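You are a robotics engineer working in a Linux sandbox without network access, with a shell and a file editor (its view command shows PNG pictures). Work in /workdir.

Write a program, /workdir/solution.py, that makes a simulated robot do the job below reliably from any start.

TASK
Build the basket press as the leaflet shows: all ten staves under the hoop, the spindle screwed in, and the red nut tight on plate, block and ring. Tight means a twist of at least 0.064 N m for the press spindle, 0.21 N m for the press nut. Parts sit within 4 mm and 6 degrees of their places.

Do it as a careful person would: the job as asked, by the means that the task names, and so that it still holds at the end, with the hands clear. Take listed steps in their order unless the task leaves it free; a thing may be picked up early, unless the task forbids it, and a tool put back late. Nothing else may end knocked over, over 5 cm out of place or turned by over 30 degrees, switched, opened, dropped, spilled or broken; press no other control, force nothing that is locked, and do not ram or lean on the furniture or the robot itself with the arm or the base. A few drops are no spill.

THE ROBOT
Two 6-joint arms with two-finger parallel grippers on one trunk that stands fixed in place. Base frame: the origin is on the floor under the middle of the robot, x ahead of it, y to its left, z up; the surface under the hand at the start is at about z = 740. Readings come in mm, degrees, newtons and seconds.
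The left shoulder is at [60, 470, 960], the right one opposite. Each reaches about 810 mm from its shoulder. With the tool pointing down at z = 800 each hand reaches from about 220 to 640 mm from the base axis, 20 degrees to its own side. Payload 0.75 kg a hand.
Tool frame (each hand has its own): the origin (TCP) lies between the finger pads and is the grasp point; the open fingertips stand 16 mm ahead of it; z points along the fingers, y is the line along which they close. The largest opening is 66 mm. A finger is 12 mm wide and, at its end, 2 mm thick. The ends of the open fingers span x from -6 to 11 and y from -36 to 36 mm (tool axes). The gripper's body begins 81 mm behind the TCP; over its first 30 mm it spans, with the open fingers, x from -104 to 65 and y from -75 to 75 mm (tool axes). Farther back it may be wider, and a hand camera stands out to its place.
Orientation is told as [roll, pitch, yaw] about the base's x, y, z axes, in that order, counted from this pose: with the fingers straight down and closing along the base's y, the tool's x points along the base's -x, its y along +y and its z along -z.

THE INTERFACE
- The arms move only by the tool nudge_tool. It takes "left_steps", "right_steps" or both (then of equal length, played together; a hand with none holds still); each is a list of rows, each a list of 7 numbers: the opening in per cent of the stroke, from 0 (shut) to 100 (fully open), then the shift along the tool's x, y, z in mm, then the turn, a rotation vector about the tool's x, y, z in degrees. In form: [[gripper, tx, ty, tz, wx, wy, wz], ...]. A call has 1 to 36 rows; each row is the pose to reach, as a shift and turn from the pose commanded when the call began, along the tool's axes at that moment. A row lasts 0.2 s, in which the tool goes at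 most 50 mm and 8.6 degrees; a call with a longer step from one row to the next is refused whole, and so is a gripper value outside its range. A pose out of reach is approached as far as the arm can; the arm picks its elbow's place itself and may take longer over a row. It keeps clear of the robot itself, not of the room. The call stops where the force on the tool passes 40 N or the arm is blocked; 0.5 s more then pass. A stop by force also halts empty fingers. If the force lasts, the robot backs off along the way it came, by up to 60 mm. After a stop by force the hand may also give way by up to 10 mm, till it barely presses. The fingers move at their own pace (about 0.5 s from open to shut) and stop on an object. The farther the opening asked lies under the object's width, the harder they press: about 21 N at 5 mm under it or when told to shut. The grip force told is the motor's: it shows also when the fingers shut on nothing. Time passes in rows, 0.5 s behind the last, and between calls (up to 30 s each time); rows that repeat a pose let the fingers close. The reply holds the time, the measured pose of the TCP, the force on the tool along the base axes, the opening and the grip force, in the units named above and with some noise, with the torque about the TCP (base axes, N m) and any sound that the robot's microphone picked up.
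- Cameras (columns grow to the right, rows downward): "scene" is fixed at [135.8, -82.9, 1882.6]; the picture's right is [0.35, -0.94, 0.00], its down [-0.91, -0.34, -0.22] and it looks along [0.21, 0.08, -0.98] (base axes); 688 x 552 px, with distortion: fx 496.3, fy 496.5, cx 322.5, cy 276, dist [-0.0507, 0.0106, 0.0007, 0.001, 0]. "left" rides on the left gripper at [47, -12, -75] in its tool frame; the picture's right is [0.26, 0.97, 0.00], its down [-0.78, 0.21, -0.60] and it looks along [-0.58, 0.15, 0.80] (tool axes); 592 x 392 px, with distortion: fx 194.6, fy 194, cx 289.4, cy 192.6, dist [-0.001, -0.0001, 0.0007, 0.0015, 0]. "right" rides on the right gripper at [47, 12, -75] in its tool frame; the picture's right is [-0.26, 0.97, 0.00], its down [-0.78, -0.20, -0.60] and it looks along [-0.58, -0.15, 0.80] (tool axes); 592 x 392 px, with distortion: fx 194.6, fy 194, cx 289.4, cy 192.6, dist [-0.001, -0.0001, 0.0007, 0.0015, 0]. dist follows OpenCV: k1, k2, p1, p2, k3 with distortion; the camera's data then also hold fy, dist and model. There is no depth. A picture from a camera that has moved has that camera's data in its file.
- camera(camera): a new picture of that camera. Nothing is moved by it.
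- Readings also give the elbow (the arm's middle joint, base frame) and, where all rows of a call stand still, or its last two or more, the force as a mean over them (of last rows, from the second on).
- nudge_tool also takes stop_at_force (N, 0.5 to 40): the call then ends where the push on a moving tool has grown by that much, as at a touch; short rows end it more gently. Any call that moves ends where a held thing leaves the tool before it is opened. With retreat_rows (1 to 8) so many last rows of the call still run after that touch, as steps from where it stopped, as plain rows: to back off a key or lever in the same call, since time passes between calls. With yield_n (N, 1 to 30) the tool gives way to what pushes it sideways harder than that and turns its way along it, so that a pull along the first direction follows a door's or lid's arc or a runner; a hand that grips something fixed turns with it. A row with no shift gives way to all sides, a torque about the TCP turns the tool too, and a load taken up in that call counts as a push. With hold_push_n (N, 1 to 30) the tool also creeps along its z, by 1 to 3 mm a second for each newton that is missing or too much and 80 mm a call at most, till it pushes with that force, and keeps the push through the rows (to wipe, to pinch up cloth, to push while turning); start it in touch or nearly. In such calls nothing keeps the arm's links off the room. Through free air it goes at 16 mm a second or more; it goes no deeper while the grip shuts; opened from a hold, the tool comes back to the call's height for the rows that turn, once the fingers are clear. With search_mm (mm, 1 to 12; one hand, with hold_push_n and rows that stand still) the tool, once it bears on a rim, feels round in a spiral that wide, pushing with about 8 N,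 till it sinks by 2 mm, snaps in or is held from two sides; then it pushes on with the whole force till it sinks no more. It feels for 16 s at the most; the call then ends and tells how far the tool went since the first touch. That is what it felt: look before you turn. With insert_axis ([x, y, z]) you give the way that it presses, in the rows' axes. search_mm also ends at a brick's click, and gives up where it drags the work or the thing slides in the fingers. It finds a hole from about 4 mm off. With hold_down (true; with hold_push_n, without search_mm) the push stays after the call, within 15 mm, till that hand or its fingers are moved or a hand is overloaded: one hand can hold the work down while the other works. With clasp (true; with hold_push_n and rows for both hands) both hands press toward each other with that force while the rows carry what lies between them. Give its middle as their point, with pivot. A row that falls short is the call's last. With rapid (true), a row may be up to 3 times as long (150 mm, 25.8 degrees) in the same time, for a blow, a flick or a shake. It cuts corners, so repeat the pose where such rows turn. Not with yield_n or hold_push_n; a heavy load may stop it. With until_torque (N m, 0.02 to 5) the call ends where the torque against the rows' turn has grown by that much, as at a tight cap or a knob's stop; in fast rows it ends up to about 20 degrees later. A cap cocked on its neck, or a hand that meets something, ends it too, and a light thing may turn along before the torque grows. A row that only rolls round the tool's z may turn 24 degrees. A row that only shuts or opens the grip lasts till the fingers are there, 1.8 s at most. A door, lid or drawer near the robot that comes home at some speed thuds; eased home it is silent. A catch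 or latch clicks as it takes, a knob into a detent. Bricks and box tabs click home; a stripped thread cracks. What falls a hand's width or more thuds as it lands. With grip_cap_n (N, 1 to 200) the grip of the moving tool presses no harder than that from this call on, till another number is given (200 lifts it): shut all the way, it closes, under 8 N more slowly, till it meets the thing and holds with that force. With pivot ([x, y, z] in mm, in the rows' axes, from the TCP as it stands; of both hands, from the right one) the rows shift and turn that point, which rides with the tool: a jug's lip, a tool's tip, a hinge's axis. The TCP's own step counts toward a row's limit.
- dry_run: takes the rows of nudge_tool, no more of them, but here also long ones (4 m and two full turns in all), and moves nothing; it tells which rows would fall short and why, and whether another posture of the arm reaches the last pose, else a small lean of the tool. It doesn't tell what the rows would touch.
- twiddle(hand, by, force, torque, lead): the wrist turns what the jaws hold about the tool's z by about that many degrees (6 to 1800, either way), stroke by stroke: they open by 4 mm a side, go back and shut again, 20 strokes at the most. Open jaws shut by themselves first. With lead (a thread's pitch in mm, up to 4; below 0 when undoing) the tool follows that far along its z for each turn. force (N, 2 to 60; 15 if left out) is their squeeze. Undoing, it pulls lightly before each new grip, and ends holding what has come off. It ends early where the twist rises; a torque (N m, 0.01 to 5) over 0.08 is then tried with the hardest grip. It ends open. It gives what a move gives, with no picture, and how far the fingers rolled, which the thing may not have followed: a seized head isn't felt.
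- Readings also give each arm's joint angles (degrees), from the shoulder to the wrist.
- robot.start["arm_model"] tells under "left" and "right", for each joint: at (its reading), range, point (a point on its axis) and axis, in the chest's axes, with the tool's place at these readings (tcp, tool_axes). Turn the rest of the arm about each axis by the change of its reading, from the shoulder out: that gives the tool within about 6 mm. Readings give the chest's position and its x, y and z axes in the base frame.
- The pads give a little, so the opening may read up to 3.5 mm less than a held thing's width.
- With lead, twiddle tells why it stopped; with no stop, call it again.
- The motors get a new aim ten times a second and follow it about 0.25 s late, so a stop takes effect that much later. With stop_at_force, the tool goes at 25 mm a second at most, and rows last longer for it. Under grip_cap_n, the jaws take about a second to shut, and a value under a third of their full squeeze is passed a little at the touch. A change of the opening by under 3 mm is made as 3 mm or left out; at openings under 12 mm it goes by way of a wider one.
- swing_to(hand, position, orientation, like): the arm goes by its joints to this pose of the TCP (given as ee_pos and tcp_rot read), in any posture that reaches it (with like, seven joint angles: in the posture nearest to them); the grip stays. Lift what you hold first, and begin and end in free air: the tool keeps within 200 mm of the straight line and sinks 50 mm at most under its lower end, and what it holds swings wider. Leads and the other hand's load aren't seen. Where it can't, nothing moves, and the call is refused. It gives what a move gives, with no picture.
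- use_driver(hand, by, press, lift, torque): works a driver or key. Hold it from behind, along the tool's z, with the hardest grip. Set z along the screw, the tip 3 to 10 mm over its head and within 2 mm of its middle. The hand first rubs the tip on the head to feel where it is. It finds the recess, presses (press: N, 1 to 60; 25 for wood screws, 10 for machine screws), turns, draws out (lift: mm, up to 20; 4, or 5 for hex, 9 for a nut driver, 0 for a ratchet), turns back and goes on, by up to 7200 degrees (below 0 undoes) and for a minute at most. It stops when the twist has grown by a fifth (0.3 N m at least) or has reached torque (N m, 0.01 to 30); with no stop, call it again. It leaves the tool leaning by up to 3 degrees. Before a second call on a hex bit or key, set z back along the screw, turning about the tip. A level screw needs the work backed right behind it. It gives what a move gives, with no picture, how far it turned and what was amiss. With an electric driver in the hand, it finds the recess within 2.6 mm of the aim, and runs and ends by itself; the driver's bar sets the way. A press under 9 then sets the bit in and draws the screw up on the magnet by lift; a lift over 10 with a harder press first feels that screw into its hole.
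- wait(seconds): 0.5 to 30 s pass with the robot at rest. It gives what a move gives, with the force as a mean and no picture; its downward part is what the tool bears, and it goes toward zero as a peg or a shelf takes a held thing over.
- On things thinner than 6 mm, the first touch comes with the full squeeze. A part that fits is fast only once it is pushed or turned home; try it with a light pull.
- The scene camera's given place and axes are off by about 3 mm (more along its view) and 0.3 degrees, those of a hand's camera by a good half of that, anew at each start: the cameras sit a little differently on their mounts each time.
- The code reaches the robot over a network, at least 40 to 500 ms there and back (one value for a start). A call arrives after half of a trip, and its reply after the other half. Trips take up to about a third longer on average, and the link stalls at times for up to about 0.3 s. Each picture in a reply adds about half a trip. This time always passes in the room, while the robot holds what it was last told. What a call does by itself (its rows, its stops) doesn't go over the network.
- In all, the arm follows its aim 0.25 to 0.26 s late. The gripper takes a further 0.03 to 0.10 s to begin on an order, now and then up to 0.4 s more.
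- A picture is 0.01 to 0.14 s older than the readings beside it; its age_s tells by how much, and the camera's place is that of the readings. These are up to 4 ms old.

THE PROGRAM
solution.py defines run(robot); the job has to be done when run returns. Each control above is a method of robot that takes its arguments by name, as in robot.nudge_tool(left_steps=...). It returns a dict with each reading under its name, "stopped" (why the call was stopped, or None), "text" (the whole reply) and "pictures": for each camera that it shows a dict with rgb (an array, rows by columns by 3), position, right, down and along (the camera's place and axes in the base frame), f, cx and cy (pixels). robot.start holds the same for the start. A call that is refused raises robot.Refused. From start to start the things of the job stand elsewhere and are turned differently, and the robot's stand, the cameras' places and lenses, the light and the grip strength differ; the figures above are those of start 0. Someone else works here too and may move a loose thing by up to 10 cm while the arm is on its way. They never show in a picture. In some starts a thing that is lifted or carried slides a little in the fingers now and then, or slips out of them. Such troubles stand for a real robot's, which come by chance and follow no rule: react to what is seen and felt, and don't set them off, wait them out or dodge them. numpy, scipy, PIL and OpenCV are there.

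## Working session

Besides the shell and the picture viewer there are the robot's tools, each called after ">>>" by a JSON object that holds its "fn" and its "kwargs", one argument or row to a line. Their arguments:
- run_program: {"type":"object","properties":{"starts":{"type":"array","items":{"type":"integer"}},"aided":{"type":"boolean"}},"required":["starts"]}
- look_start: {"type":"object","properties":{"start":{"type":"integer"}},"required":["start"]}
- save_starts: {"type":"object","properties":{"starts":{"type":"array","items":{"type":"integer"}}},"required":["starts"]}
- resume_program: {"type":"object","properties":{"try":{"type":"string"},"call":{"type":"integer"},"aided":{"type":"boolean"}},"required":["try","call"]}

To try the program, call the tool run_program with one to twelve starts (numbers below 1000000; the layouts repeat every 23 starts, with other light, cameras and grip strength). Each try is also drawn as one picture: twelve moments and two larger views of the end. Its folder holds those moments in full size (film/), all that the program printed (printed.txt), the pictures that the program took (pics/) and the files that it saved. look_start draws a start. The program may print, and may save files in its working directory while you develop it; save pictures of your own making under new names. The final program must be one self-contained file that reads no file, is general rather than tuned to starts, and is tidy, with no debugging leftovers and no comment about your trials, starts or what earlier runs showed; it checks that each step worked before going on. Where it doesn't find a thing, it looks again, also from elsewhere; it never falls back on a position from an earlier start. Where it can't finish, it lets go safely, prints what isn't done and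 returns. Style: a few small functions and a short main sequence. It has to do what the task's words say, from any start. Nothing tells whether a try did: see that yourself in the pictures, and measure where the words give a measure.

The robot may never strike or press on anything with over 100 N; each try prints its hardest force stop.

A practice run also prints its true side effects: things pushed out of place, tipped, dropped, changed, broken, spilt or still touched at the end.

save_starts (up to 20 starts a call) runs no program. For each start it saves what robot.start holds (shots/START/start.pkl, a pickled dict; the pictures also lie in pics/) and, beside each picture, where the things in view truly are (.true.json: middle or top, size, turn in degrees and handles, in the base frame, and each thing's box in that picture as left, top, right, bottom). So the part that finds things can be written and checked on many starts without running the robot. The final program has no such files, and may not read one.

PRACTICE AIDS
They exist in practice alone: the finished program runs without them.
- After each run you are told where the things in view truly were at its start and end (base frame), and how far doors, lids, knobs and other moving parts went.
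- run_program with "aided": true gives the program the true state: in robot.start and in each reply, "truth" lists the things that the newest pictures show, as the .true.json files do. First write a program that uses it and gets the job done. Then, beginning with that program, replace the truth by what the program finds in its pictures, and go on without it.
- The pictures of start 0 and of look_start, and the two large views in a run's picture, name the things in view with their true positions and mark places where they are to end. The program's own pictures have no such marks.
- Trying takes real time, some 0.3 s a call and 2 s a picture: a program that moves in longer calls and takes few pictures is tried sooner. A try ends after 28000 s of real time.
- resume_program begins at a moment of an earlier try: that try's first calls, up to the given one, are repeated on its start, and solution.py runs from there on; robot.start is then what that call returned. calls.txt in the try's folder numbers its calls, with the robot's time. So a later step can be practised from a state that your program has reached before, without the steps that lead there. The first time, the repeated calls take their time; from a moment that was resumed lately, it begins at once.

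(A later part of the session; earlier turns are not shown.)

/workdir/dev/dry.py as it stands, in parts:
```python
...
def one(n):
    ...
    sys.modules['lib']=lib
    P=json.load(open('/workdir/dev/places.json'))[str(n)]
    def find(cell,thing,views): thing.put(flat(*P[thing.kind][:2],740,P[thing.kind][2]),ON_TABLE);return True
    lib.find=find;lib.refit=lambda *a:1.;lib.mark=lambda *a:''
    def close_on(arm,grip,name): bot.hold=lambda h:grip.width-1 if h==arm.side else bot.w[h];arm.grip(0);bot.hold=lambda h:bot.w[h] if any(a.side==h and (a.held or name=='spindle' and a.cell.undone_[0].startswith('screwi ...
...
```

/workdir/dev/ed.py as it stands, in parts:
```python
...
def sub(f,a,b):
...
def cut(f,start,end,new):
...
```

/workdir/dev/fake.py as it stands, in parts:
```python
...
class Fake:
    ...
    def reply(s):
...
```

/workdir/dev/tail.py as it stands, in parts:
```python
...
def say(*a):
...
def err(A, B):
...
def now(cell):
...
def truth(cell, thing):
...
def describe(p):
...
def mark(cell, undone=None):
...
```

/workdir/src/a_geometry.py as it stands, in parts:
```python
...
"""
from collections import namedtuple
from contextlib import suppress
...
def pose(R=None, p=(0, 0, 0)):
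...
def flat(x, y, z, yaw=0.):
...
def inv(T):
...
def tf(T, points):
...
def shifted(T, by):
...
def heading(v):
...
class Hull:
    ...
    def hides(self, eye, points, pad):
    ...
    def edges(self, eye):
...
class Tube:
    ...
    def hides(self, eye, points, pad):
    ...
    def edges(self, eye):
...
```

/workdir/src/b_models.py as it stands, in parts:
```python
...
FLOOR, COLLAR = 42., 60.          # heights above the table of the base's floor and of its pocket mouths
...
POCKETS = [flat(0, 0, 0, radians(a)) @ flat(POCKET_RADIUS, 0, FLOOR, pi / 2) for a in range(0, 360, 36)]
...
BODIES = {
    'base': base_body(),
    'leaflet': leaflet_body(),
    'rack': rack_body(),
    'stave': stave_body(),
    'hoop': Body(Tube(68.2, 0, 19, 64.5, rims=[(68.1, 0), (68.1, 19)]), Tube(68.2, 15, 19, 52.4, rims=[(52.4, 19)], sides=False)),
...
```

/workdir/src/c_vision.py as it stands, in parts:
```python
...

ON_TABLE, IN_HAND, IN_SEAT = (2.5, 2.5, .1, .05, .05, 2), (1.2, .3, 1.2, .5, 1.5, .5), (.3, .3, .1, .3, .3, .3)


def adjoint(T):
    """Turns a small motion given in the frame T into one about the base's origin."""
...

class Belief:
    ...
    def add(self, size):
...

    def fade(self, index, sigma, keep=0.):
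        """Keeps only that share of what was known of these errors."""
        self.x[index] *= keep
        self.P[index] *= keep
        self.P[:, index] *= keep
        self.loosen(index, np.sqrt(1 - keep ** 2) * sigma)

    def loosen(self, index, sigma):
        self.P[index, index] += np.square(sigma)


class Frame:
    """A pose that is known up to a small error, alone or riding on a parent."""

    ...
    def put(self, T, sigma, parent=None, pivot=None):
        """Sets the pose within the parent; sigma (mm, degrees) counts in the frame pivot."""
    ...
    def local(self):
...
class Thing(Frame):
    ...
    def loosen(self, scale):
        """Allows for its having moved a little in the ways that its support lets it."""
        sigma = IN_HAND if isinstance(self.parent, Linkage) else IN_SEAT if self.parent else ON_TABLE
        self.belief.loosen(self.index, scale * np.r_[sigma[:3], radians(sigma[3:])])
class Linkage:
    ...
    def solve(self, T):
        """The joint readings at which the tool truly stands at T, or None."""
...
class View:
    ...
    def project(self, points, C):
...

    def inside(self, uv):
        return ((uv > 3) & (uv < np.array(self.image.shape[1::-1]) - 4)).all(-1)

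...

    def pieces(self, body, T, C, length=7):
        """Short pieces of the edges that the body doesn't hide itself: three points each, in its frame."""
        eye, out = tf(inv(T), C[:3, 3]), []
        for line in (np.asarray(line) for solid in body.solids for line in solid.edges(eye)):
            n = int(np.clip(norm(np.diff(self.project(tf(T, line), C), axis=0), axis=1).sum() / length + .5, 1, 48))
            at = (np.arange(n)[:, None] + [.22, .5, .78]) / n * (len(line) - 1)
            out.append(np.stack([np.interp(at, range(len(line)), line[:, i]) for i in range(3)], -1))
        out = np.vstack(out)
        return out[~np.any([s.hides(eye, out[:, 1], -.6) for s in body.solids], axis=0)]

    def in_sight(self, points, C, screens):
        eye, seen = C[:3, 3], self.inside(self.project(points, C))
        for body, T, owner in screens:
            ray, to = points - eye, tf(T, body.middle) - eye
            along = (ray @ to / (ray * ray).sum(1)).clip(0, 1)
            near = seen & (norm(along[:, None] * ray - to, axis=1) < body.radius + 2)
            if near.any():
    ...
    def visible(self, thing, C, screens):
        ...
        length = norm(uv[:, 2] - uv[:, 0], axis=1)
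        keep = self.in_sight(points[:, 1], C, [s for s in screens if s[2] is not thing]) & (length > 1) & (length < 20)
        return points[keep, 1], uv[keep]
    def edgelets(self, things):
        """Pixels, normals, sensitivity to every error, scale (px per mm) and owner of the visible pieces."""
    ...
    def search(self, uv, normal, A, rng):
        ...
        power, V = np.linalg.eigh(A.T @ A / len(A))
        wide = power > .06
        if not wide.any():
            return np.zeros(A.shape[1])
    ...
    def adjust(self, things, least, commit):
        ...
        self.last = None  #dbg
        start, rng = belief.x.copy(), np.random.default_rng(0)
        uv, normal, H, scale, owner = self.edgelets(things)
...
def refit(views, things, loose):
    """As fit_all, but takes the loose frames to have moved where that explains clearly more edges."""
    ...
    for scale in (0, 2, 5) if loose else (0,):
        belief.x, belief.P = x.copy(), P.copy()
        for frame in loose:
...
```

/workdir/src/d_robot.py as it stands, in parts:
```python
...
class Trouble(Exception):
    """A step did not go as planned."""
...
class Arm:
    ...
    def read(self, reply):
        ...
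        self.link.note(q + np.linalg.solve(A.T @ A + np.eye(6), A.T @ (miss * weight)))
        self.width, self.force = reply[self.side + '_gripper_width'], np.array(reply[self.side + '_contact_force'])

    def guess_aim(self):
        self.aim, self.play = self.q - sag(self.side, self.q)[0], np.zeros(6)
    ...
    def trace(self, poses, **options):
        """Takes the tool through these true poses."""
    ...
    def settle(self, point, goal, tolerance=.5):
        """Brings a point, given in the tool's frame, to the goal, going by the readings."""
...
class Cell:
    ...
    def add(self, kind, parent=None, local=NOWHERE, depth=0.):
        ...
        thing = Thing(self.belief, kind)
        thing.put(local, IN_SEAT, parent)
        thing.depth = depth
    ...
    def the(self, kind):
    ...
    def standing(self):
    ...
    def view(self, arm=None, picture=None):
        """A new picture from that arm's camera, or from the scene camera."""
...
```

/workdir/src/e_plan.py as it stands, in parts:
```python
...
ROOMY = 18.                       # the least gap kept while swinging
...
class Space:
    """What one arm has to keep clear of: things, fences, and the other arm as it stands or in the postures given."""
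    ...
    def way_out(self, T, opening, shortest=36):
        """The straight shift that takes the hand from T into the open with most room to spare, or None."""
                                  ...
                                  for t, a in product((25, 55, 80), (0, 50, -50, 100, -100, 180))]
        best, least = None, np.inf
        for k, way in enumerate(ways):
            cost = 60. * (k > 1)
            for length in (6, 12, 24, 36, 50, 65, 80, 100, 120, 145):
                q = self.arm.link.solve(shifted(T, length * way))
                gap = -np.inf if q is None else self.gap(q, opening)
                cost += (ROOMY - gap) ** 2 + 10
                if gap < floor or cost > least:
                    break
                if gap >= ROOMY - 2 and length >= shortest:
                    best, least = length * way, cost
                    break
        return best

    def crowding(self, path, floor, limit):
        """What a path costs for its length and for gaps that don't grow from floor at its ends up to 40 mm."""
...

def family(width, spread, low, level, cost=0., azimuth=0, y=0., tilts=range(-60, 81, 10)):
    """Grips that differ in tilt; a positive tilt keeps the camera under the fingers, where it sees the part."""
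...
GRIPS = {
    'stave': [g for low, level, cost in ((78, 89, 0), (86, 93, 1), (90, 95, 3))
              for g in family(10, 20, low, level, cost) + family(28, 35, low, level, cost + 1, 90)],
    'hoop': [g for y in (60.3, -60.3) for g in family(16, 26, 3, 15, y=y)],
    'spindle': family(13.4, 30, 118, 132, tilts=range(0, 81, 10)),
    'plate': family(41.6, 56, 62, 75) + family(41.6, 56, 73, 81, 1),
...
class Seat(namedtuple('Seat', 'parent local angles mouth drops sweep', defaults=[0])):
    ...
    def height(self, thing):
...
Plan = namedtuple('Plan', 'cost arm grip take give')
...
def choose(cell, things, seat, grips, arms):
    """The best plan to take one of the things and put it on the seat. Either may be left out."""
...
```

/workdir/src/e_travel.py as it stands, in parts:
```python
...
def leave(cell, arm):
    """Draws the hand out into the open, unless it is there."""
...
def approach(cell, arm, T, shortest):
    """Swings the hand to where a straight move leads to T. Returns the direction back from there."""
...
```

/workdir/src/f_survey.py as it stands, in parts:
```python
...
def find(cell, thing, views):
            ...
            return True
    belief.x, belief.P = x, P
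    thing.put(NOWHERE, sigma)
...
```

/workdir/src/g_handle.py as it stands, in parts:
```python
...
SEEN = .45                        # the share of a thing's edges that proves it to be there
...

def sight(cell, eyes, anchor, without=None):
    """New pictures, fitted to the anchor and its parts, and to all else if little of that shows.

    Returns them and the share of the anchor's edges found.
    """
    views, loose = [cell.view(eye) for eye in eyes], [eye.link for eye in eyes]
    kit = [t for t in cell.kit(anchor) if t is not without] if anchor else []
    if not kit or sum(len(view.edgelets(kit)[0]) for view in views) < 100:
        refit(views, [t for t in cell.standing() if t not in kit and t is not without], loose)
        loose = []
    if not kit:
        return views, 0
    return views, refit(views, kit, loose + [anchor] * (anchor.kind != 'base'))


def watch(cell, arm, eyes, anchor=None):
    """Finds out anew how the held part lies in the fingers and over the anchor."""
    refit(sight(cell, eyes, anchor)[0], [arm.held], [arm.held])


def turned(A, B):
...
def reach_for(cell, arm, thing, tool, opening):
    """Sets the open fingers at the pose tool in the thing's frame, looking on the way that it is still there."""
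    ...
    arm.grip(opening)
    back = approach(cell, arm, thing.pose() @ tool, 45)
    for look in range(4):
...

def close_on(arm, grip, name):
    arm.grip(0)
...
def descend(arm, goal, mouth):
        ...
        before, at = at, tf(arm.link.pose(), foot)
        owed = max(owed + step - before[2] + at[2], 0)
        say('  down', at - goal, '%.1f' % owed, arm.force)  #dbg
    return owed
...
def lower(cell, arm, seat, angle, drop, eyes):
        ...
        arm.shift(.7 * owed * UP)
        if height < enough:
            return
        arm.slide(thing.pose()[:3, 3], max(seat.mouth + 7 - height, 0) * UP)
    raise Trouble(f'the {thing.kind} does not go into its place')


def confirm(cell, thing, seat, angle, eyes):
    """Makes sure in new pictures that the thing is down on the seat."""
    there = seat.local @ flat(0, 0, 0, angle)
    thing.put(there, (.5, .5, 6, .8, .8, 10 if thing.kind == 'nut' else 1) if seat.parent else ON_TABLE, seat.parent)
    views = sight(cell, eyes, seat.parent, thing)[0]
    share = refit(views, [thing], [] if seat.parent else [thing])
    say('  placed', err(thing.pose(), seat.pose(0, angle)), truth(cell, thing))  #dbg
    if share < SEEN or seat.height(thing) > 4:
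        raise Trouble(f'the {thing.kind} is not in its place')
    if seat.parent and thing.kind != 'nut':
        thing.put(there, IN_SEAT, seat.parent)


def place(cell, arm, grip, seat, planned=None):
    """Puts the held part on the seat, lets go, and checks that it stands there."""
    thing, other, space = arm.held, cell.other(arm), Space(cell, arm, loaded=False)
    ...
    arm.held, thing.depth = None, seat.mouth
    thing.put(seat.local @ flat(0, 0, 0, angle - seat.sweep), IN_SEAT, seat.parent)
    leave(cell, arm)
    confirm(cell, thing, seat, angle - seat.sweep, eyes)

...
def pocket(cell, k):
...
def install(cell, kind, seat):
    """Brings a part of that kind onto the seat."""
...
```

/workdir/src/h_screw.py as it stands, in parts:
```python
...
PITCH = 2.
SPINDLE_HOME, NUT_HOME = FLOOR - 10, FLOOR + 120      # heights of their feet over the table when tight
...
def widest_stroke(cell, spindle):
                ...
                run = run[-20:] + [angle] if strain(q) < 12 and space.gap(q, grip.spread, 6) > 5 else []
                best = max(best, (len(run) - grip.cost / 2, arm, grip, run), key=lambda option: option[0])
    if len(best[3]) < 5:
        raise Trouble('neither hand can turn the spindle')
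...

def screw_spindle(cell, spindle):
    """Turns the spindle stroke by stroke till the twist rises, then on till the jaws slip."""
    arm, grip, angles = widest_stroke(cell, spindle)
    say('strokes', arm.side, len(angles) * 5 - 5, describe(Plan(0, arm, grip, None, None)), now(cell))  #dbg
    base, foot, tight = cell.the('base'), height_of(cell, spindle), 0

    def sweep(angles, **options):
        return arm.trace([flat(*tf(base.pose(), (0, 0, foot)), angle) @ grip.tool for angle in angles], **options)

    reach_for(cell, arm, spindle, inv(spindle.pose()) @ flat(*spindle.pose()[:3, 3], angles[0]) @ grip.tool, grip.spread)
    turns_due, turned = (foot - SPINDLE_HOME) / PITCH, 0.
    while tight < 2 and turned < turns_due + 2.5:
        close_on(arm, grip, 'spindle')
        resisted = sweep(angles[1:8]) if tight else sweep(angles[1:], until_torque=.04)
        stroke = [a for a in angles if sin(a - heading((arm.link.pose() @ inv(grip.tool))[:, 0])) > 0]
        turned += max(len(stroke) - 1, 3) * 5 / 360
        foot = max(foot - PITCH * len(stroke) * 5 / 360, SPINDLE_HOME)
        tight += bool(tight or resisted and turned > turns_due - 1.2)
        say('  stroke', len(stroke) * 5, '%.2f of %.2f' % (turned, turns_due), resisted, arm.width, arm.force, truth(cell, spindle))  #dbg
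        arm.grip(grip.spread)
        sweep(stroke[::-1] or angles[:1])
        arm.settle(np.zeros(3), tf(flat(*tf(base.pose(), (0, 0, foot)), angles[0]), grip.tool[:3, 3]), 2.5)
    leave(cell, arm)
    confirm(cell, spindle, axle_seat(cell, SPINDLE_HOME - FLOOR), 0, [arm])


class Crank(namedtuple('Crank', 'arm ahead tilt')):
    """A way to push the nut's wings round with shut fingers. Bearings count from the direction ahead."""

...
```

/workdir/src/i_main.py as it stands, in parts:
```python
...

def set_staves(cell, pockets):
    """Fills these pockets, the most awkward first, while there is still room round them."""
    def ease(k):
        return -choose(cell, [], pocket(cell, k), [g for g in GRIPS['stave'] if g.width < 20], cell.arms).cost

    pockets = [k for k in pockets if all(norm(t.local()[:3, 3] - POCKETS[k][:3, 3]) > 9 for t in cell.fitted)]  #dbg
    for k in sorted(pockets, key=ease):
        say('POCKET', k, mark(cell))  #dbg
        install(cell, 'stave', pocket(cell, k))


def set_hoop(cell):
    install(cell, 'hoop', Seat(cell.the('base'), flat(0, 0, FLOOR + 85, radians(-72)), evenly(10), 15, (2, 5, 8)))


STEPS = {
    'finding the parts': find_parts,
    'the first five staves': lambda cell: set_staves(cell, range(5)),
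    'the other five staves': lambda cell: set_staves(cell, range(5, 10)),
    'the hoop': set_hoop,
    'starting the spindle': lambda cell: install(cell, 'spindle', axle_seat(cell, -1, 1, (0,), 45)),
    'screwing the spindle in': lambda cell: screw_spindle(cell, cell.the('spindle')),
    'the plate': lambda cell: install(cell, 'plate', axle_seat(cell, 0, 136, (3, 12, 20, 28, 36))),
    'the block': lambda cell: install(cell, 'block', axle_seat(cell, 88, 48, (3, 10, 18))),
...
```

View /workdir/view/a.png

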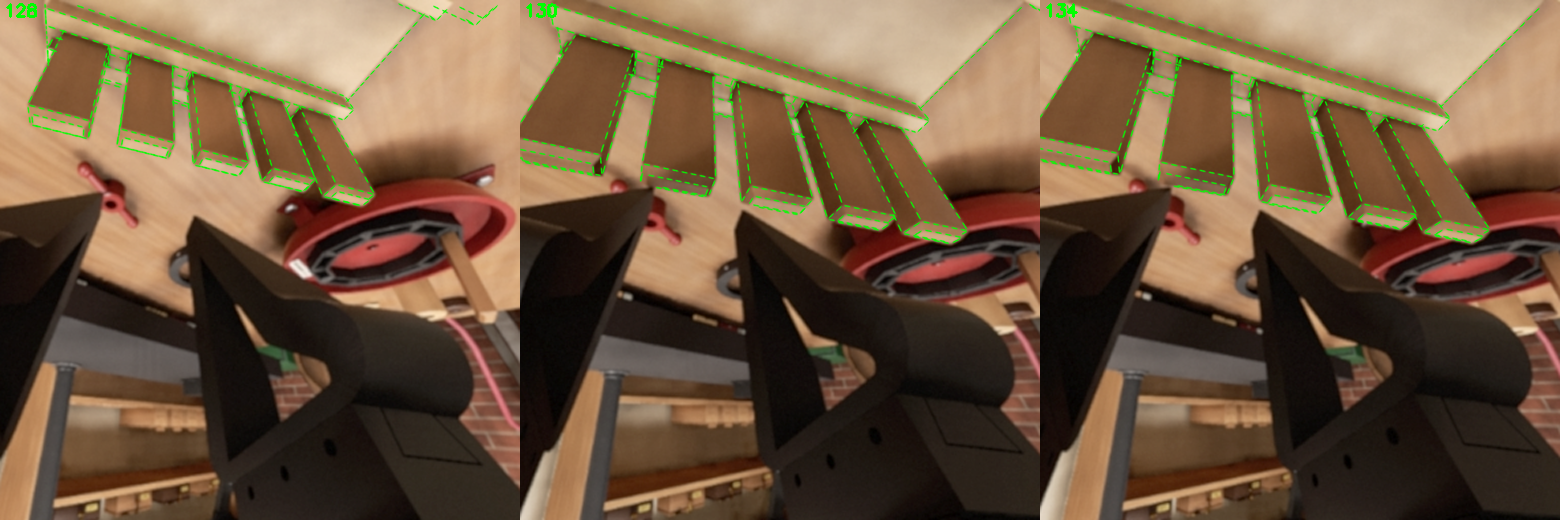

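```bash
cd /workdir && cat > /tmp/e.py <<'EOF'
import sys;sys.path.insert(0,'/workdir/dev')
from ed import *
# belief without aliasing
cut('c_vision.py',"    def fade(self, index","class Frame",'''    def fade(self, index, sigma, keep=0.):
        """Keeps only that share of what was known of these errors."""
        factor = np.ones(len(self.x))
        factor[index] = keep
        self.x, self.P = self.x * factor, self.P * np.outer(factor, factor)
        self.loosen(index, np.sqrt(1 - keep ** 2) * sigma)

    def loosen(self, index, sigma):
        self.P = self.P.copy()
        self.P[index, index] += np.square(sigma)


''')
sub('c_vision.py',"belief.x, belief.P = x.copy(), P.copy()","belief.x, belief.P = x, P")
sub('c_vision.py',"belief.x.copy(), np.random","belief.x, np.random")
sub('f_survey.py',"belief.x, belief.P = x.copy(), P.copy()","belief.x, belief.P = x, P")
cut('c_vision.py',"ON_TABLE, IN_HAND, IN_SEAT =","def adjoint",'''# How far things may be off: mm along x, y, z, and degrees about them.
ON_TABLE, IN_HAND = (2.5, 2.5, .1, .05, .05, 2), (1.2, .3, 1.2, .5, 1.5, .5)
IN_SEAT = defaultdict(lambda: (.4, .4, .1, .2, .2, .3), stave=(.3, .3, .1, .8, .3, .4), hoop=(2, 2, .1, .2, .2, .3))


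''')
sub('a_geometry.py',"from collections import namedtuple","from collections import defaultdict, namedtuple")
sub('c_vision.py',"else IN_SEAT if self.parent","else IN_SEAT[self.kind] if self.parent")
sub('d_robot.py',"thing.put(local, IN_SEAT, parent)","thing.put(local, np.multiply(IN_SEAT[kind], .5), parent)")
cut('c_vision.py',"    def pieces(self","    def in_sight",'''    def pieces(self, body, T, C, length=7):
        """Short pieces of the edges that the body doesn't hide itself: three points each, in its frame."""
        eye, out = tf(inv(T), C[:3, 3]), [np.zeros((0, 3, 3))]
        for line in (line for solid in body.solids for line in solid.edges(eye)):
            line = np.linspace(*line, 13) if len(line) == 2 else line
            uv = self.project(tf(T, line), C)
            shown = self.inside(uv, -60)
            run = np.cumsum([0, *norm(np.diff(uv, axis=0), axis=1) * (shown[1:] & shown[:-1])])
            if run[-1] > 2:
                n = int(np.clip(run[-1] / length + .5, 1, 60))
                at = (np.arange(n)[:, None] + .5) / n * run[-1] + np.array([-.28, 0, .28]) * min(run[-1] / n, 10)
                out.append(np.stack([np.interp(at, run, line[:, i]) for i in range(3)], -1))
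        out = np.vstack(out)
        return out[~np.any([s.hides(eye, out[:, 1], -.6) for s in body.solids], axis=0)]

''')
sub('c_vision.py','''    def inside(self, uv):
        return ((uv > 3) & (uv < np.array(self.image.shape[1::-1]) - 4)).all(-1)''','''    def inside(self, uv, margin=3):
        return ((uv > margin) & (uv < np.array(self.image.shape[1::-1]) - 1 - margin)).all(-1)''')
sub('c_vision.py',"        wide = power > .06\n","        wide = power > max([.06, *power[-9:-8]])\n")
sub('c_vision.py',"(length > 1) & (length < 20)","(length < 10)")
# planning
cut('e_plan.py',"        best, least = None, np.inf\n        for k, way","    def crowding",'''        best, least = None, np.inf
        for k, way in enumerate(ways):
            cost = 60. * (k > 1)
            for length in (6, 12, 24, 36, 50, 65, 80, 100, 120, 145):
                q = self.arm.link.solve(shifted(T, length * way))
                gap = -np.inf if q is None else self.gap(q, opening)
                cost += (ROOMY - gap) ** 2 + 10
                if gap < floor or cost > least:
                    break
                total = cost + 20 * (ROOMY - gap) ** 2
                if gap > 9 and length >= shortest and total < least:
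                    best, least = length * way, total
        return best

''')
sub('e_plan.py',"family(10, 20, low, level, cost) + family(28, 35, low, level, cost + 1, 90)]","family(10, 20, low, level, cost) + family(28, 36, low, level, cost + 1, 90)]")
sub('e_plan.py',"tilts=range(-60, 81, 10)","tilts=range(-60, 81, 10)") 
# handling
sub('g_handle.py','''    refit(sight(cell, eyes, anchor)[0], [arm.held], [arm.held])
''','''    views, share = sight(cell, eyes, anchor)
    if share < SEEN:
        raise Trouble(f'the place for the {arm.held.kind} is not where it was')
    refit(views, [arm.held], [arm.held])
''')
cut('g_handle.py',"def sight(","def watch",'''def sight(cell, eyes, anchor, without=None):
    """New pictures, fitted to the anchor and its parts, and to all else if little of that shows.

    Returns them and the share of the edges found.
    """
    views, loose = [cell.view(eye) for eye in eyes], [eye.link for eye in eyes]
    kit = [t for t in cell.kit(anchor) if t is not without] if anchor else []
    count = sum(len(view.edgelets(kit)[0]) for view in views) if kit else 0
    if count < 100:
        refit(views, [t for t in cell.standing() if t not in kit and t is not without], loose)
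        loose = []
    if not kit or anchor.kind == 'base' and count < 25:
        return views, 1
    return views, refit(views, kit, loose + [anchor] * (anchor.kind != 'base'))


''')
cut('g_handle.py',"    back = approach(cell, arm, thing.pose() @ tool, 45)","def close_on",'''    back, space = approach(cell, arm, thing.pose() @ tool, 45), Space(cell, arm)
    postures = {length: arm.link.solve(shifted(thing.pose() @ tool, length * back)) for length in range(8, 45, 4)}
    back *= next((length for length, q in postures.items() if q is not None and space.gap(q, opening) > 6.5), 45)
    for look in range(3):
        if sight(cell, [arm], thing.parent if isinstance(thing.parent, Thing) else thing)[1] < SEEN:
            raise Trouble(f'the {thing.kind} is not where it was')
        if not look or turned(arm.link.pose(), thing.pose() @ tool) > radians(2.5) and look < 2:
            arm.line(shifted(thing.pose() @ tool, back))
        else:
            break
    for share in (1, .5, 0):
        arm.settle(np.zeros(3), (thing.pose() @ tool)[:3, 3] + share * back, 1.3 if share else .8)


''')
sub('g_handle.py',"        owed = max(owed + step - before[2] + at[2], 0)\n","        sunk = before[2] - at[2]\n        owed = max(owed * (sunk < .6 * step) + step - sunk, 0)\n")
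sub('g_handle.py','''        if height < enough:
            return
''','''        if height < enough:
            if thing.kind == 'hoop':
                arm.settle(thing.local()[:3, 3], seat.pose(height)[:3, 3])
            return
''')
cut('g_handle.py',"def confirm(","def place(",'''def confirm(cell, thing, seat, angle, eyes):
    """Makes sure in new pictures that the thing is down on the seat."""
    there, play = seat.local @ flat(0, 0, 0, angle), IN_SEAT[thing.kind]
    thing.put(there, np.add(play, (0, 0, 6, 0, 0, 10 * (thing.kind == 'nut'))) if seat.parent else ON_TABLE, seat.parent)
    views = sight(cell, eyes, seat.parent, thing)[0]
    share = refit(views, [thing], [] if seat.parent else [thing])
    say('  placed', err(thing.pose(), seat.pose(0, angle)), truth(cell, thing))  #dbg
    if share < SEEN or seat.height(thing) > 4.5:
        raise Trouble(f'the {thing.kind} is not in its place')
    if seat.parent:
        found = inv(there) @ thing.local()
        thing.put(there @ flat(*found[:2, 3], 0, heading(found[:, 0])), play, seat.parent)


''')
sub('g_handle.py',"angle - seat.sweep), IN_SEAT, seat.parent)\n    leave(cell, arm)\n","""angle - seat.sweep), IN_SEAT[thing.kind], seat.parent)
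    leave(cell, arm)
    for neighbour in cell.fitted:
        neighbour.loosen(1 if thing.kind == 'hoop' else .3)
""")
# spindle
cut('h_screw.py',"def screw_spindle(","class Crank",'''def screw_spindle(cell, spindle):
    """Turns the spindle stroke by stroke till it is down and the jaws slip on it."""
    arm, grip, angles = widest_stroke(cell, spindle)
    say('strokes', arm.side, len(angles) * 5 - 5, describe(Plan(0, arm, grip, None, None)), now(cell))  #dbg
    base, turns, middle = cell.the('base'), 0., len(angles) // 2

    def tool(angle):
        return flat(*tf(base.pose(), (0, 0, max(FLOOR - 1 - PITCH * turns, SPINDLE_HOME))), angle) @ grip.tool

    def direction():
        return angles[middle] + (heading((arm.link.pose() @ inv(grip.tool))[:, 0]) - angles[middle] + pi) % (2 * pi) - pi

    reach_for(cell, arm, spindle, inv(spindle.pose()) @ tool(angles[middle]), grip.spread)
    while turns < 5.8:
        arm.trace([tool(angle) for angle in angles[::-1] if angle > direction()] or [tool(angles[0])])
        arm.settle(np.zeros(3), tool(angles[0])[:3, 3], 2.5)
        close_on(arm, grip, 'spindle')
        first = direction()
        arm.trace([tool(angle) for angle in angles[1:]])
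        turns += (first - direction()) / (2 * pi)
        say('  stroke %.2f' % turns, arm.width, arm.force, arm.torque, truth(cell, spindle))  #dbg
        arm.grip(grip.spread)
    arm.trace([tool(angle) for angle in angles[:middle - 1:-1]])
    leave(cell, arm)
    confirm(cell, spindle, axle_seat(cell, SPINDLE_HOME - FLOOR), 0, [arm])


''')
sub('d_robot.py',"np.array(reply[self.side + '_contact_force'])\n","np.array(reply[self.side + '_contact_force'])\n        self.torque = reply[self.side + '_wrist_torque']  #dbg\n")
sub('h_screw.py',"    if len(best[3]) < 5:","    if len(best[3]) < 7:")
sub('h_screw.py',"                best = max(best, (len(run) - grip.cost / 2, arm, grip, run), key=lambda option: option[0])\n",
"""                if len(run) - grip.cost / 2 > best[0] and (
                        not run or space.way_out(flat(*spindle.pose()[:3, 3], run[len(run) // 2]) @ grip.tool, grip.spread, 45) is not None):
                    best = len(run) - grip.cost / 2, arm, grip, run
""")
sub('i_main.py',"axle_seat(cell, -1, 1, (0,), 45)","axle_seat(cell, -1, 1, (0,), 70)")
cut('i_main.py',"def set_staves","def set_hoop",'''def set_staves(cell, pockets):
    """Fills these pockets in the order that leaves most room for the last ones."""
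    staves = [t for t in cell.things if t.kind == 'stave' and t not in cell.fitted]
    order, left = [], list(pockets)
    left = [k for k in left if all(norm(t.local()[:3, 3] - POCKETS[k][:3, 3]) > 9 for t in cell.fitted)]  #dbg

    def cost_as_last(k):
        fences = cell.fences
        cell.fences = fences + [(BODIES['stave'], pocket(cell, j).pose()) for j in left if j != k]
        costs = [choose(cell, [], pocket(cell, k), GRIPS['stave'], [arm]).cost + 12 * far[arm] for arm in cell.arms]
        cell.fences = fences
        return min(costs)

    far = {arm: choose(cell, staves, None, GRIPS['stave'], [arm]).cost > 20 for arm in cell.arms}
    while left:
        order.insert(0, min(left, key=cost_as_last))
        left.remove(order[0])
    for k in order:
        say('POCKET', k, mark(cell))  #dbg
        install(cell, 'stave', pocket(cell, k))


''')
EOF
python3 /tmp/e.py; sed -i "s/    print(n,'calls'.*/    print(n,'calls',bot.n,'cpu %.0f'%(time.time()-t),' '.join(re.sub(r' t=.*','',l[5:]).replace('plan ','').replace(' to seat','').replace('stave ','').replace('POCKET ','#').replace('\/d0','').replace('\/w10','').replace('\/w28','e') for l in [re.sub(r'\/z\\\\d+| to \\\\[(\\\\d+)\\\\S* +(-?\\\\d+).*\\\\]',lambda m:'>%s,%s'%m.groups() if m[1] else '',l) for l in L] if l[5:].startswith(('plan','TROUBLE','strokes','crank','POCKET'))),flush=True)/" dev/dry.py
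sed -i "s/lib.find=find;/lib.find=find;lib.print=lambda *a:a[0].startswith('Stopped') and print(*a);/" dev/dry.py
export OMP_NUM_THREADS=1 OPENBLAS_NUM_THREADS=1; (python3 dev/dry.py 5 8 12 > /tmp/d1.txt 2>&1 &) ; python3 dev/dry.py 10 15 0 > /tmp/d2.txt 2>&1; sleep 20; cat /tmp/d1.txt /tmp/d2.txt
```

```text
Traceback (most recent call last):
  File "/workdir/dev/tail.py", line 111, in run
    job(LOG[0])
    ~~~^^^^^^^^
  File "/workdir/src/i_main.py", line 56, in run
    say('STEP', undone[0], mark(cell, undone))  #dbg
    ~~~^^^^^^^^^^^^^^^^^^^^^^^^^^^^^^^^^^^^^^^
  File "/workdir/dev/tail.py", line 13, in say
    print('%4d' % LOG[0].n if LOG else '', *a, file=OUT[0], flush=True)
    ~~~~~^^^^^^^^^^^^^^^^^^^^^^^^^^^^^^^^^^^^^^^^^^^^^^^^^^^^^^^^^^^^^^
TypeError: one.<locals>.<lambda>() got an unexpected keyword argument 'file'

During handling of the above exception, another exception occurred:

Traceback (most recent call last):
  File "/workdir/dev/tail.py", line 113, in run
    say(traceback.format_exc())
    ~~~^^^^^^^^^^^^^^^^^^^^^^^^
  File "/workdir/dev/tail.py", line 13, in say
    print('%4d' % LOG[0].n if LOG else '', *a, file=OUT[0], flush=True)
    ~~~~~^^^^^^^^^^^^^^^^^^^^^^^^^^^^^^^^^^^^^^^^^^^^^^^^^^^^^^^^^^^^^^
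TypeError: one.<locals>.<lambda>() got an unexpected keyword argument 'file'

During handling of the above exception, another exception occurred:

Traceback (most recent call last):
  File "/workdir/dev/dry.py", line 36, in <module>
    try: one(n)
         ~~~^^^
  File "/workdir/dev/dry.py", line 31, in one
    t=time.time();lib.run(bot)
                  ~~~~~~~^^^^^
  File "/workdir/dev/tail.py", line 116, in run
    say('END t=%.0f cpu=%.0f' % (LOG[0].time, time.process_time()))
    ~~~^^^^^^^^^^^^^^^^^^^^^^^^^^^^^^^^^^^^^^^^^^^^^^^^^^^^^^^^^^^^
  File "/workdir/dev/tail.py", line 13, in say
    print('%4d' % LOG[0].n if LOG else '', *a, file=OUT[0], flush=True)
    ~~~~~^^^^^^^^^^^^^^^^^^^^^^^^^^^^^^^^^^^^^^^^^^^^^^^^^^^^^^^^^^^^^^
TypeError: one.<locals>.<lambda>() got an unexpected keyword argument 'file'
Traceback (most recent call last):
  File "/workdir/dev/tail.py", line 111, in run
    job(LOG[0])
    ~~~^^^^^^^^
  File "/workdir/src/i_main.py", line 56, in run
    say('STEP', undone[0], mark(cell, undone))  #dbg
    ~~~^^^^^^^^^^^^^^^^^^^^^^^^^^^^^^^^^^^^^^^
  File "/workdir/dev/tail.py", line 13, in say
    print('%4d' % LOG[0].n if LOG else '', *a, file=OUT[0], flush=True)
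    ~~~~~^^^^^^^^^^^^^^^^^^^^^^^^^^^^^^^^^^^^^^^^^^^^^^^^^^^^^^^^^^^^^^
TypeError: one.<locals>.<lambda>() got an unexpected keyword argument 'file'

During handling of the above exception, another exception occurred:

Traceback (most recent call last):
  File "/workdir/dev/tail.py", line 113, in run
    say(traceback.format_exc())
    ~~~^^^^^^^^^^^^^^^^^^^^^^^^
  File "/workdir/dev/tail.py", line 13, in say
    print('%4d' % LOG[0].n if LOG else '', *a, file=OUT[0], flush=True)
    ~~~~~^^^^^^^^^^^^^^^^^^^^^^^^^^^^^^^^^^^^^^^^^^^^^^^^^^^^^^^^^^^^^^
TypeError: one.<locals>.<lambda>() got an unexpected keyword argument 'file'

During handling of the above exception, another exception occurred:

Traceback (most recent call last):
  File "/workdir/dev/dry.py", line 36, in <module>
    try: one(n)
         ~~~^^^
  File "/workdir/dev/dry.py", line 31, in one
    t=time.time();lib.run(bot)
                  ~~~~~~~^^^^^
  File "/workdir/dev/tail.py", line 116, in run
    say('END t=%.0f cpu=%.0f' % (LOG[0].time, time.process_time()))
    ~~~^^^^^^^^^^^^^^^^^^^^^^^^^^^^^^^^^^^^^^^^^^^^^^^^^^^^^^^^^^^^
  File "/workdir/dev/tail.py", line 13, in say
    print('%4d' % LOG[0].n if LOG else '', *a, file=OUT[0], flush=True)
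    ~~~~~^^^^^^^^^^^^^^^^^^^^^^^^^^^^^^^^^^^^^^^^^^^^^^^^^^^^^^^^^^^^^^
TypeError: one.<locals>.<lambda>() got an unexpected keyword argument 'file'
Traceback (most recent call last):
  File "/workdir/dev/tail.py", line 111, in run
    job(LOG[0])
    ~~~^^^^^^^^
  File "/workdir/src/i_main.py", line 56, in run
    say('STEP', undone[0], mark(cell, undone))  #dbg
    ~~~^^^^^^^^^^^^^^^^^^^^^^^^^^^^^^^^^^^^^^^
  File "/workdir/dev/tail.py", line 13, in say
    print('%4d' % LOG[0].n if LOG else '', *a, file=OUT[0], flush=True)
    ~~~~~^^^^^^^^^^^^^^^^^^^^^^^^^^^^^^^^^^^^^^^^^^^^^^^^^^^^^^^^^^^^^^
TypeError: one.<locals>.<lambda>() got an unexpected keyword argument 'file'

During handling of the above exception, another exception occurred:

Traceback (most recent call last):
  File "/workdir/dev/tail.py", line 113, in run
    say(traceback.format_exc())
    ~~~^^^^^^^^^^^^^^^^^^^^^^^^
  File "/workdir/dev/tail.py", line 13, in say
    print('%4d' % LOG[0].n if LOG else '', *a, file=OUT[0], flush=True)
    ~~~~~^^^^^^^^^^^^^^^^^^^^^^^^^^^^^^^^^^^^^^^^^^^^^^^^^^^^^^^^^^^^^^
TypeError: one.<locals>.<lambda>() got an unexpected keyword argument 'file'

During handling of the above exception, another exception occurred:

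Traceback (most recent call last):
  File "/workdir/dev/dry.py", line 36, in <module>
    try: one(n)
         ~~~^^^
  File "/workdir/dev/dry.py", line 31, in one
    t=time.time();lib.run(bot)
                  ~~~~~~~^^^^^
  File "/workdir/dev/tail.py", line 116, in run
    say('END t=%.0f cpu=%.0f' % (LOG[0].time, time.process_time()))
    ~~~^^^^^^^^^^^^^^^^^^^^^^^^^^^^^^^^^^^^^^^^^^^^^^^^^^^^^^^^^^^^
  File "/workdir/dev/tail.py", line 13, in say
    print('%4d' % LOG[0].n if LOG else '', *a, file=OUT[0], flush=True)
    ~~~~~^^^^^^^^^^^^^^^^^^^^^^^^^^^^^^^^^^^^^^^^^^^^^^^^^^^^^^^^^^^^^^
TypeError: one.<locals>.<lambda>() got an unexpected keyword argument 'file'
Traceback (most recent call last):
  File "/workdir/dev/tail.py", line 111, in run
    job(LOG[0])
    ~~~^^^^^^^^
  File "/workdir/src/i_main.py", line 56, in run
    say('STEP', undone[0], mark(cell, undone))  #dbg
    ~~~^^^^^^^^^^^^^^^^^^^^^^^^^^^^^^^^^^^^^^^
  File "/workdir/dev/tail.py", line 13, in say
    print('%4d' % LOG[0].n if LOG else '', *a, file=OUT[0], flush=True)
    ~~~~~^^^^^^^^^^^^^^^^^^^^^^^^^^^^^^^^^^^^^^^^^^^^^^^^^^^^^^^^^^^^^^
TypeError: one.<locals>.<lambda>() got an unexpected keyword argument 'file'

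During handling of the above exception, another exception occurred:

Traceback (most recent call last):
  File "/workdir/dev/tail.py", line 113, in run
    say(traceback.format_exc())
    ~~~^^^^^^^^^^^^^^^^^^^^^^^^
  File "/workdir/dev/tail.py", line 13, in say
    print('%4d' % LOG[0].n if LOG else '', *a, file=OUT[0], flush=True)
    ~~~~~^^^^^^^^^^^^^^^^^^^^^^^^^^^^^^^^^^^^^^^^^^^^^^^^^^^^^^^^^^^^^^
TypeError: one.<locals>.<lambda>() got an unexpected keyword argument 'file'

During handling of the above exception, another exception occurred:

Traceback (most recent call last):
  File "/workdir/dev/dry.py", line 36, in <module>
    try: one(n)
         ~~~^^^
  File "/workdir/dev/dry.py", line 31, in one
    t=time.time();lib.run(bot)
                  ~~~~~~~^^^^^
  File "/workdir/dev/tail.py", line 116, in run
    say('END t=%.0f cpu=%.0f' % (LOG[0].time, time.process_time()))
    ~~~^^^^^^^^^^^^^^^^^^^^^^^^^^^^^^^^^^^^^^^^^^^^^^^^^^^^^^^^^^^^
  File "/workdir/dev/tail.py", line 13, in say
    print('%4d' % LOG[0].n if LOG else '', *a, file=OUT[0], flush=True)
    ~~~~~^^^^^^^^^^^^^^^^^^^^^^^^^^^^^^^^^^^^^^^^^^^^^^^^^^^^^^^^^^^^^^
TypeError: one.<locals>.<lambda>() got an unexpected keyword argument 'file'
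Traceback (most recent call last):
  File "/workdir/dev/tail.py", line 111, in run
    job(LOG[0])
    ~~~^^^^^^^^
  File "/workdir/src/i_main.py", line 56, in run
    say('STEP', undone[0], mark(cell, undone))  #dbg
    ~~~^^^^^^^^^^^^^^^^^^^^^^^^^^^^^^^^^^^^^^^
  File "/workdir/dev/tail.py", line 13, in say
    print('%4d' % LOG[0].n if LOG else '', *a, file=OUT[0], flush=True)
    ~~~~~^^^^^^^^^^^^^^^^^^^^^^^^^^^^^^^^^^^^^^^^^^^^^^^^^^^^^^^^^^^^^^
TypeError: one.<locals>.<lambda>() got an unexpected keyword argument 'file'

During handling of the above exception, another exception occurred:

Traceback (most recent call last):
  File "/workdir/dev/tail.py", line 113, in run
    say(traceback.format_exc())
    ~~~^^^^^^^^^^^^^^^^^^^^^^^^
  File "/workdir/dev/tail.py", line 13, in say
    print('%4d' % LOG[0].n if LOG else '', *a, file=OUT[0], flush=True)
    ~~~~~^^^^^^^^^^^^^^^^^^^^^^^^^^^^^^^^^^^^^^^^^^^^^^^^^^^^^^^^^^^^^^
TypeError: one.<locals>.<lambda>() got an unexpected keyword argument 'file'

During handling of the above exception, another exception occurred:

Traceback (most recent call last):
  File "/workdir/dev/dry.py", line 36, in <module>
    try: one(n)
         ~~~^^^
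  File "/workdir/dev/dry.py", line 31, in one
    t=time.time();lib.run(bot)
                  ~~~~~~~^^^^^
  File "/workdir/dev/tail.py", line 116, in run
    say('END t=%.0f cpu=%.0f' % (LOG[0].time, time.process_time()))
    ~~~^^^^^^^^^^^^^^^^^^^^^^^^^^^^^^^^^^^^^^^^^^^^^^^^^^^^^^^^^^^^
  File "/workdir/dev/tail.py", line 13, in say
    print('%4d' % LOG[0].n if LOG else '', *a, file=OUT[0], flush=True)
    ~~~~~^^^^^^^^^^^^^^^^^^^^^^^^^^^^^^^^^^^^^^^^^^^^^^^^^^^^^^^^^^^^^^
TypeError: one.<locals>.<lambda>() got an unexpected keyword argument 'file'
Traceback (most recent call last):
  File "/workdir/dev/tail.py", line 111, in run
    job(LOG[0])
    ~~~^^^^^^^^
  File "/workdir/src/i_main.py", line 56, in run
    say('STEP', undone[0], mark(cell, undone))  #dbg
    ~~~^^^^^^^^^^^^^^^^^^^^^^^^^^^^^^^^^^^^^^^
  File "/workdir/dev/tail.py", line 13, in say
    print('%4d' % LOG[0].n if LOG else '', *a, file=OUT[0], flush=True)
    ~~~~~^^^^^^^^^^^^^^^^^^^^^^^^^^^^^^^^^^^^^^^^^^^^^^^^^^^^^^^^^^^^^^
TypeError: one.<locals>.<lambda>() got an unexpected keyword argument 'file'

During handling of the above exception, another exception occurred:

Traceback (most recent call last):
  File "/workdir/dev/tail.py", line 113, in run
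    say(traceback.format_exc())
    ~~~^^^^^^^^^^^^^^^^^^^^^^^^
  File "/workdir/dev/tail.py", line 13, in say
    print('%4d' % LOG[0].n if LOG else '', *a, file=OUT[0], flush=True)
    ~~~~~^^^^^^^^^^^^^^^^^^^^^^^^^^^^^^^^^^^^^^^^^^^^^^^^^^^^^^^^^^^^^^
TypeError: one.<locals>.<lambda>() got an unexpected keyword argument 'file'

During handling of the above exception, another exception occurred:

Traceback (most recent call last):
  File "/workdir/dev/dry.py", line 36, in <module>
    try: one(n)
         ~~~^^^
  File "/workdir/dev/dry.py", line 31, in one
    t=time.time();lib.run(bot)
                  ~~~~~~~^^^^^
  File "/workdir/dev/tail.py", line 116, in run
    say('END t=%.0f cpu=%.0f' % (LOG[0].time, time.process_time()))
    ~~~^^^^^^^^^^^^^^^^^^^^^^^^^^^^^^^^^^^^^^^^^^^^^^^^^^^^^^^^^^^^
  File "/workdir/dev/tail.py", line 13, in say
    print('%4d' % LOG[0].n if LOG else '', *a, file=OUT[0], flush=True)
    ~~~~~^^^^^^^^^^^^^^^^^^^^^^^^^^^^^^^^^^^^^^^^^^^^^^^^^^^^^^^^^^^^^^
TypeError: one.<locals>.<lambda>() got an unexpected keyword argument 'file'
```

```bash
cd /workdir && ls src dev && wc -l src/* && cat dev/dry.py
```

```text
dev:
B0.pkl
C0.pkl
V.pkl
V2.pkl
__pycache__
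ba.py
ba2.py
ba3.py
basepos.py
build.py
crop.py
ctl.py
ctl2.py
dims.py
dims2.py
dry.py
ed.py
exp.py
fake.py
g1.py
g2.py
g3.py
kin.py
lib.py
logbot.py
mont.py
mont2.py
moved.py
moves.py
o.py
places.json
rep.py
replay.py
rob.py
sheet.py
sv.py
t1.py
t10.py
t11.py
t12.py
t13.py
t14.py
t15.py
t16.py
t17.py
t18.py
t19.py
t2.py
t20.py
t21.py
t22.py
t3.py
t4.py
t5.py
t6.py
t7.py
t8.py
t9.py
tab.py
tail.py
tune.py
tune2.py
u1.py
u2.py
u3.py
u4.py
vis.py

src:
a_geometry.py
b_models.py
c_vision.py
d_robot.py
e_plan.py
e_travel.py
f_survey.py
g_handle.py
h_screw.py
i_main.py
  222 src/a_geometry.py
   83 src/b_models.py
  327 src/c_vision.py
  174 src/d_robot.py
  238 src/e_plan.py
   56 src/e_travel.py
  139 src/f_survey.py
  297 src/g_handle.py
  128 src/h_screw.py
   62 src/i_main.py
 1726 total
"whole job on the kinematic stand-in, with perfect vision: dry.py starts"
import lib,os,time,io
from lib import *
from fake import Fake
from sv import load
os.makedirs('/tmp/fake',exist_ok=True)
WIDTH=lambda:0
class Bot(Fake):
    def nudge_tool(s,until_torque=None,**k):
        r=super().nudge_tool(**k);s.strokes=getattr(s,'strokes',0)+bool(until_torque)
        return r
def one(n):
    d=f'/tmp/fake/{n}';os.makedirs(d,exist_ok=True);os.chdir(d);lib.OUT.clear();bot=Bot(n)
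    sys.modules['lib']=lib
    P=json.load(open('/workdir/dev/places.json'))[str(n)]
    def find(cell,thing,views): thing.put(flat(*P[thing.kind][:2],740,P[thing.kind][2]),ON_TABLE);return True
    lib.find=find;lib.print=lambda *a:a[0].startswith('Stopped') and print(*a);lib.refit=lambda *a:1.;lib.mark=lambda *a:''
    def close_on(arm,grip,name): bot.hold=lambda h:grip.width-1 if h==arm.side else bot.w[h];arm.grip(0);bot.hold=lambda h:bot.w[h] if any(a.side==h and (a.held or name=='spindle' and a.cell.undone_[0].startswith('screwing')) for a in arm.cell.arms) or bot.fresh(h) else 0.
    bot.hold=lambda h:0.
    def close_on(arm,grip,name):
        arm.grip(0);bot.w[arm.side]=arm.width=grip.width-1;bot.hold=lambda h:bot.w[h]
    lib.close_on=close_on
    st=lib.start_thread0=getattr(lib,'start_thread0',lib.start_thread)
    def start_thread(arm,seat,angle):
        st(arm,seat,angle);arm.line(seat.pose(0,angle-seat.sweep)@inv(arm.held.local()));return 0
    lib.start_thread=start_thread
    sn=lib.screw_nut0=getattr(lib,'screw_nut0',lib.screw_nut);pw=lib.pw0=getattr(lib,'pw0',lib.push_wing)
    def screw_nut(cell,nut): bot.hold=lambda h:0.;sn(cell,nut)
    lib.screw_nut=screw_nut
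    lib.push_wing=lambda crank,nut,b,f:pw(crank,nut,b,f) or height_of(crank.arm.cell,nut)<NUT_HOME+.1
    t=time.time();lib.run(bot)
    L=open('o.txt').read().split('\n')
    print(n,'calls',bot.n,'cpu %.0f'%(time.time()-t),' '.join(re.sub(r' t=.*','',l[5:]).replace('plan ','').replace(' to seat','').replace('stave ','').replace('POCKET ','#').replace('/d0','').replace('/w10','').replace('/w28','e') for l in [re.sub(r'/z\d+| to \[(\d+)\S* +(-?\d+).*\]',lambda m:'>%s,%s'%m.groups() if m[1] else '',l) for l in L] if l[5:].startswith(('plan','TROUBLE','strokes','crank','POCKET'))),flush=True)
import re
for n in map(int,sys.argv[1:]):
    try: one(n)
    except Exception: traceback.print_exc()
```

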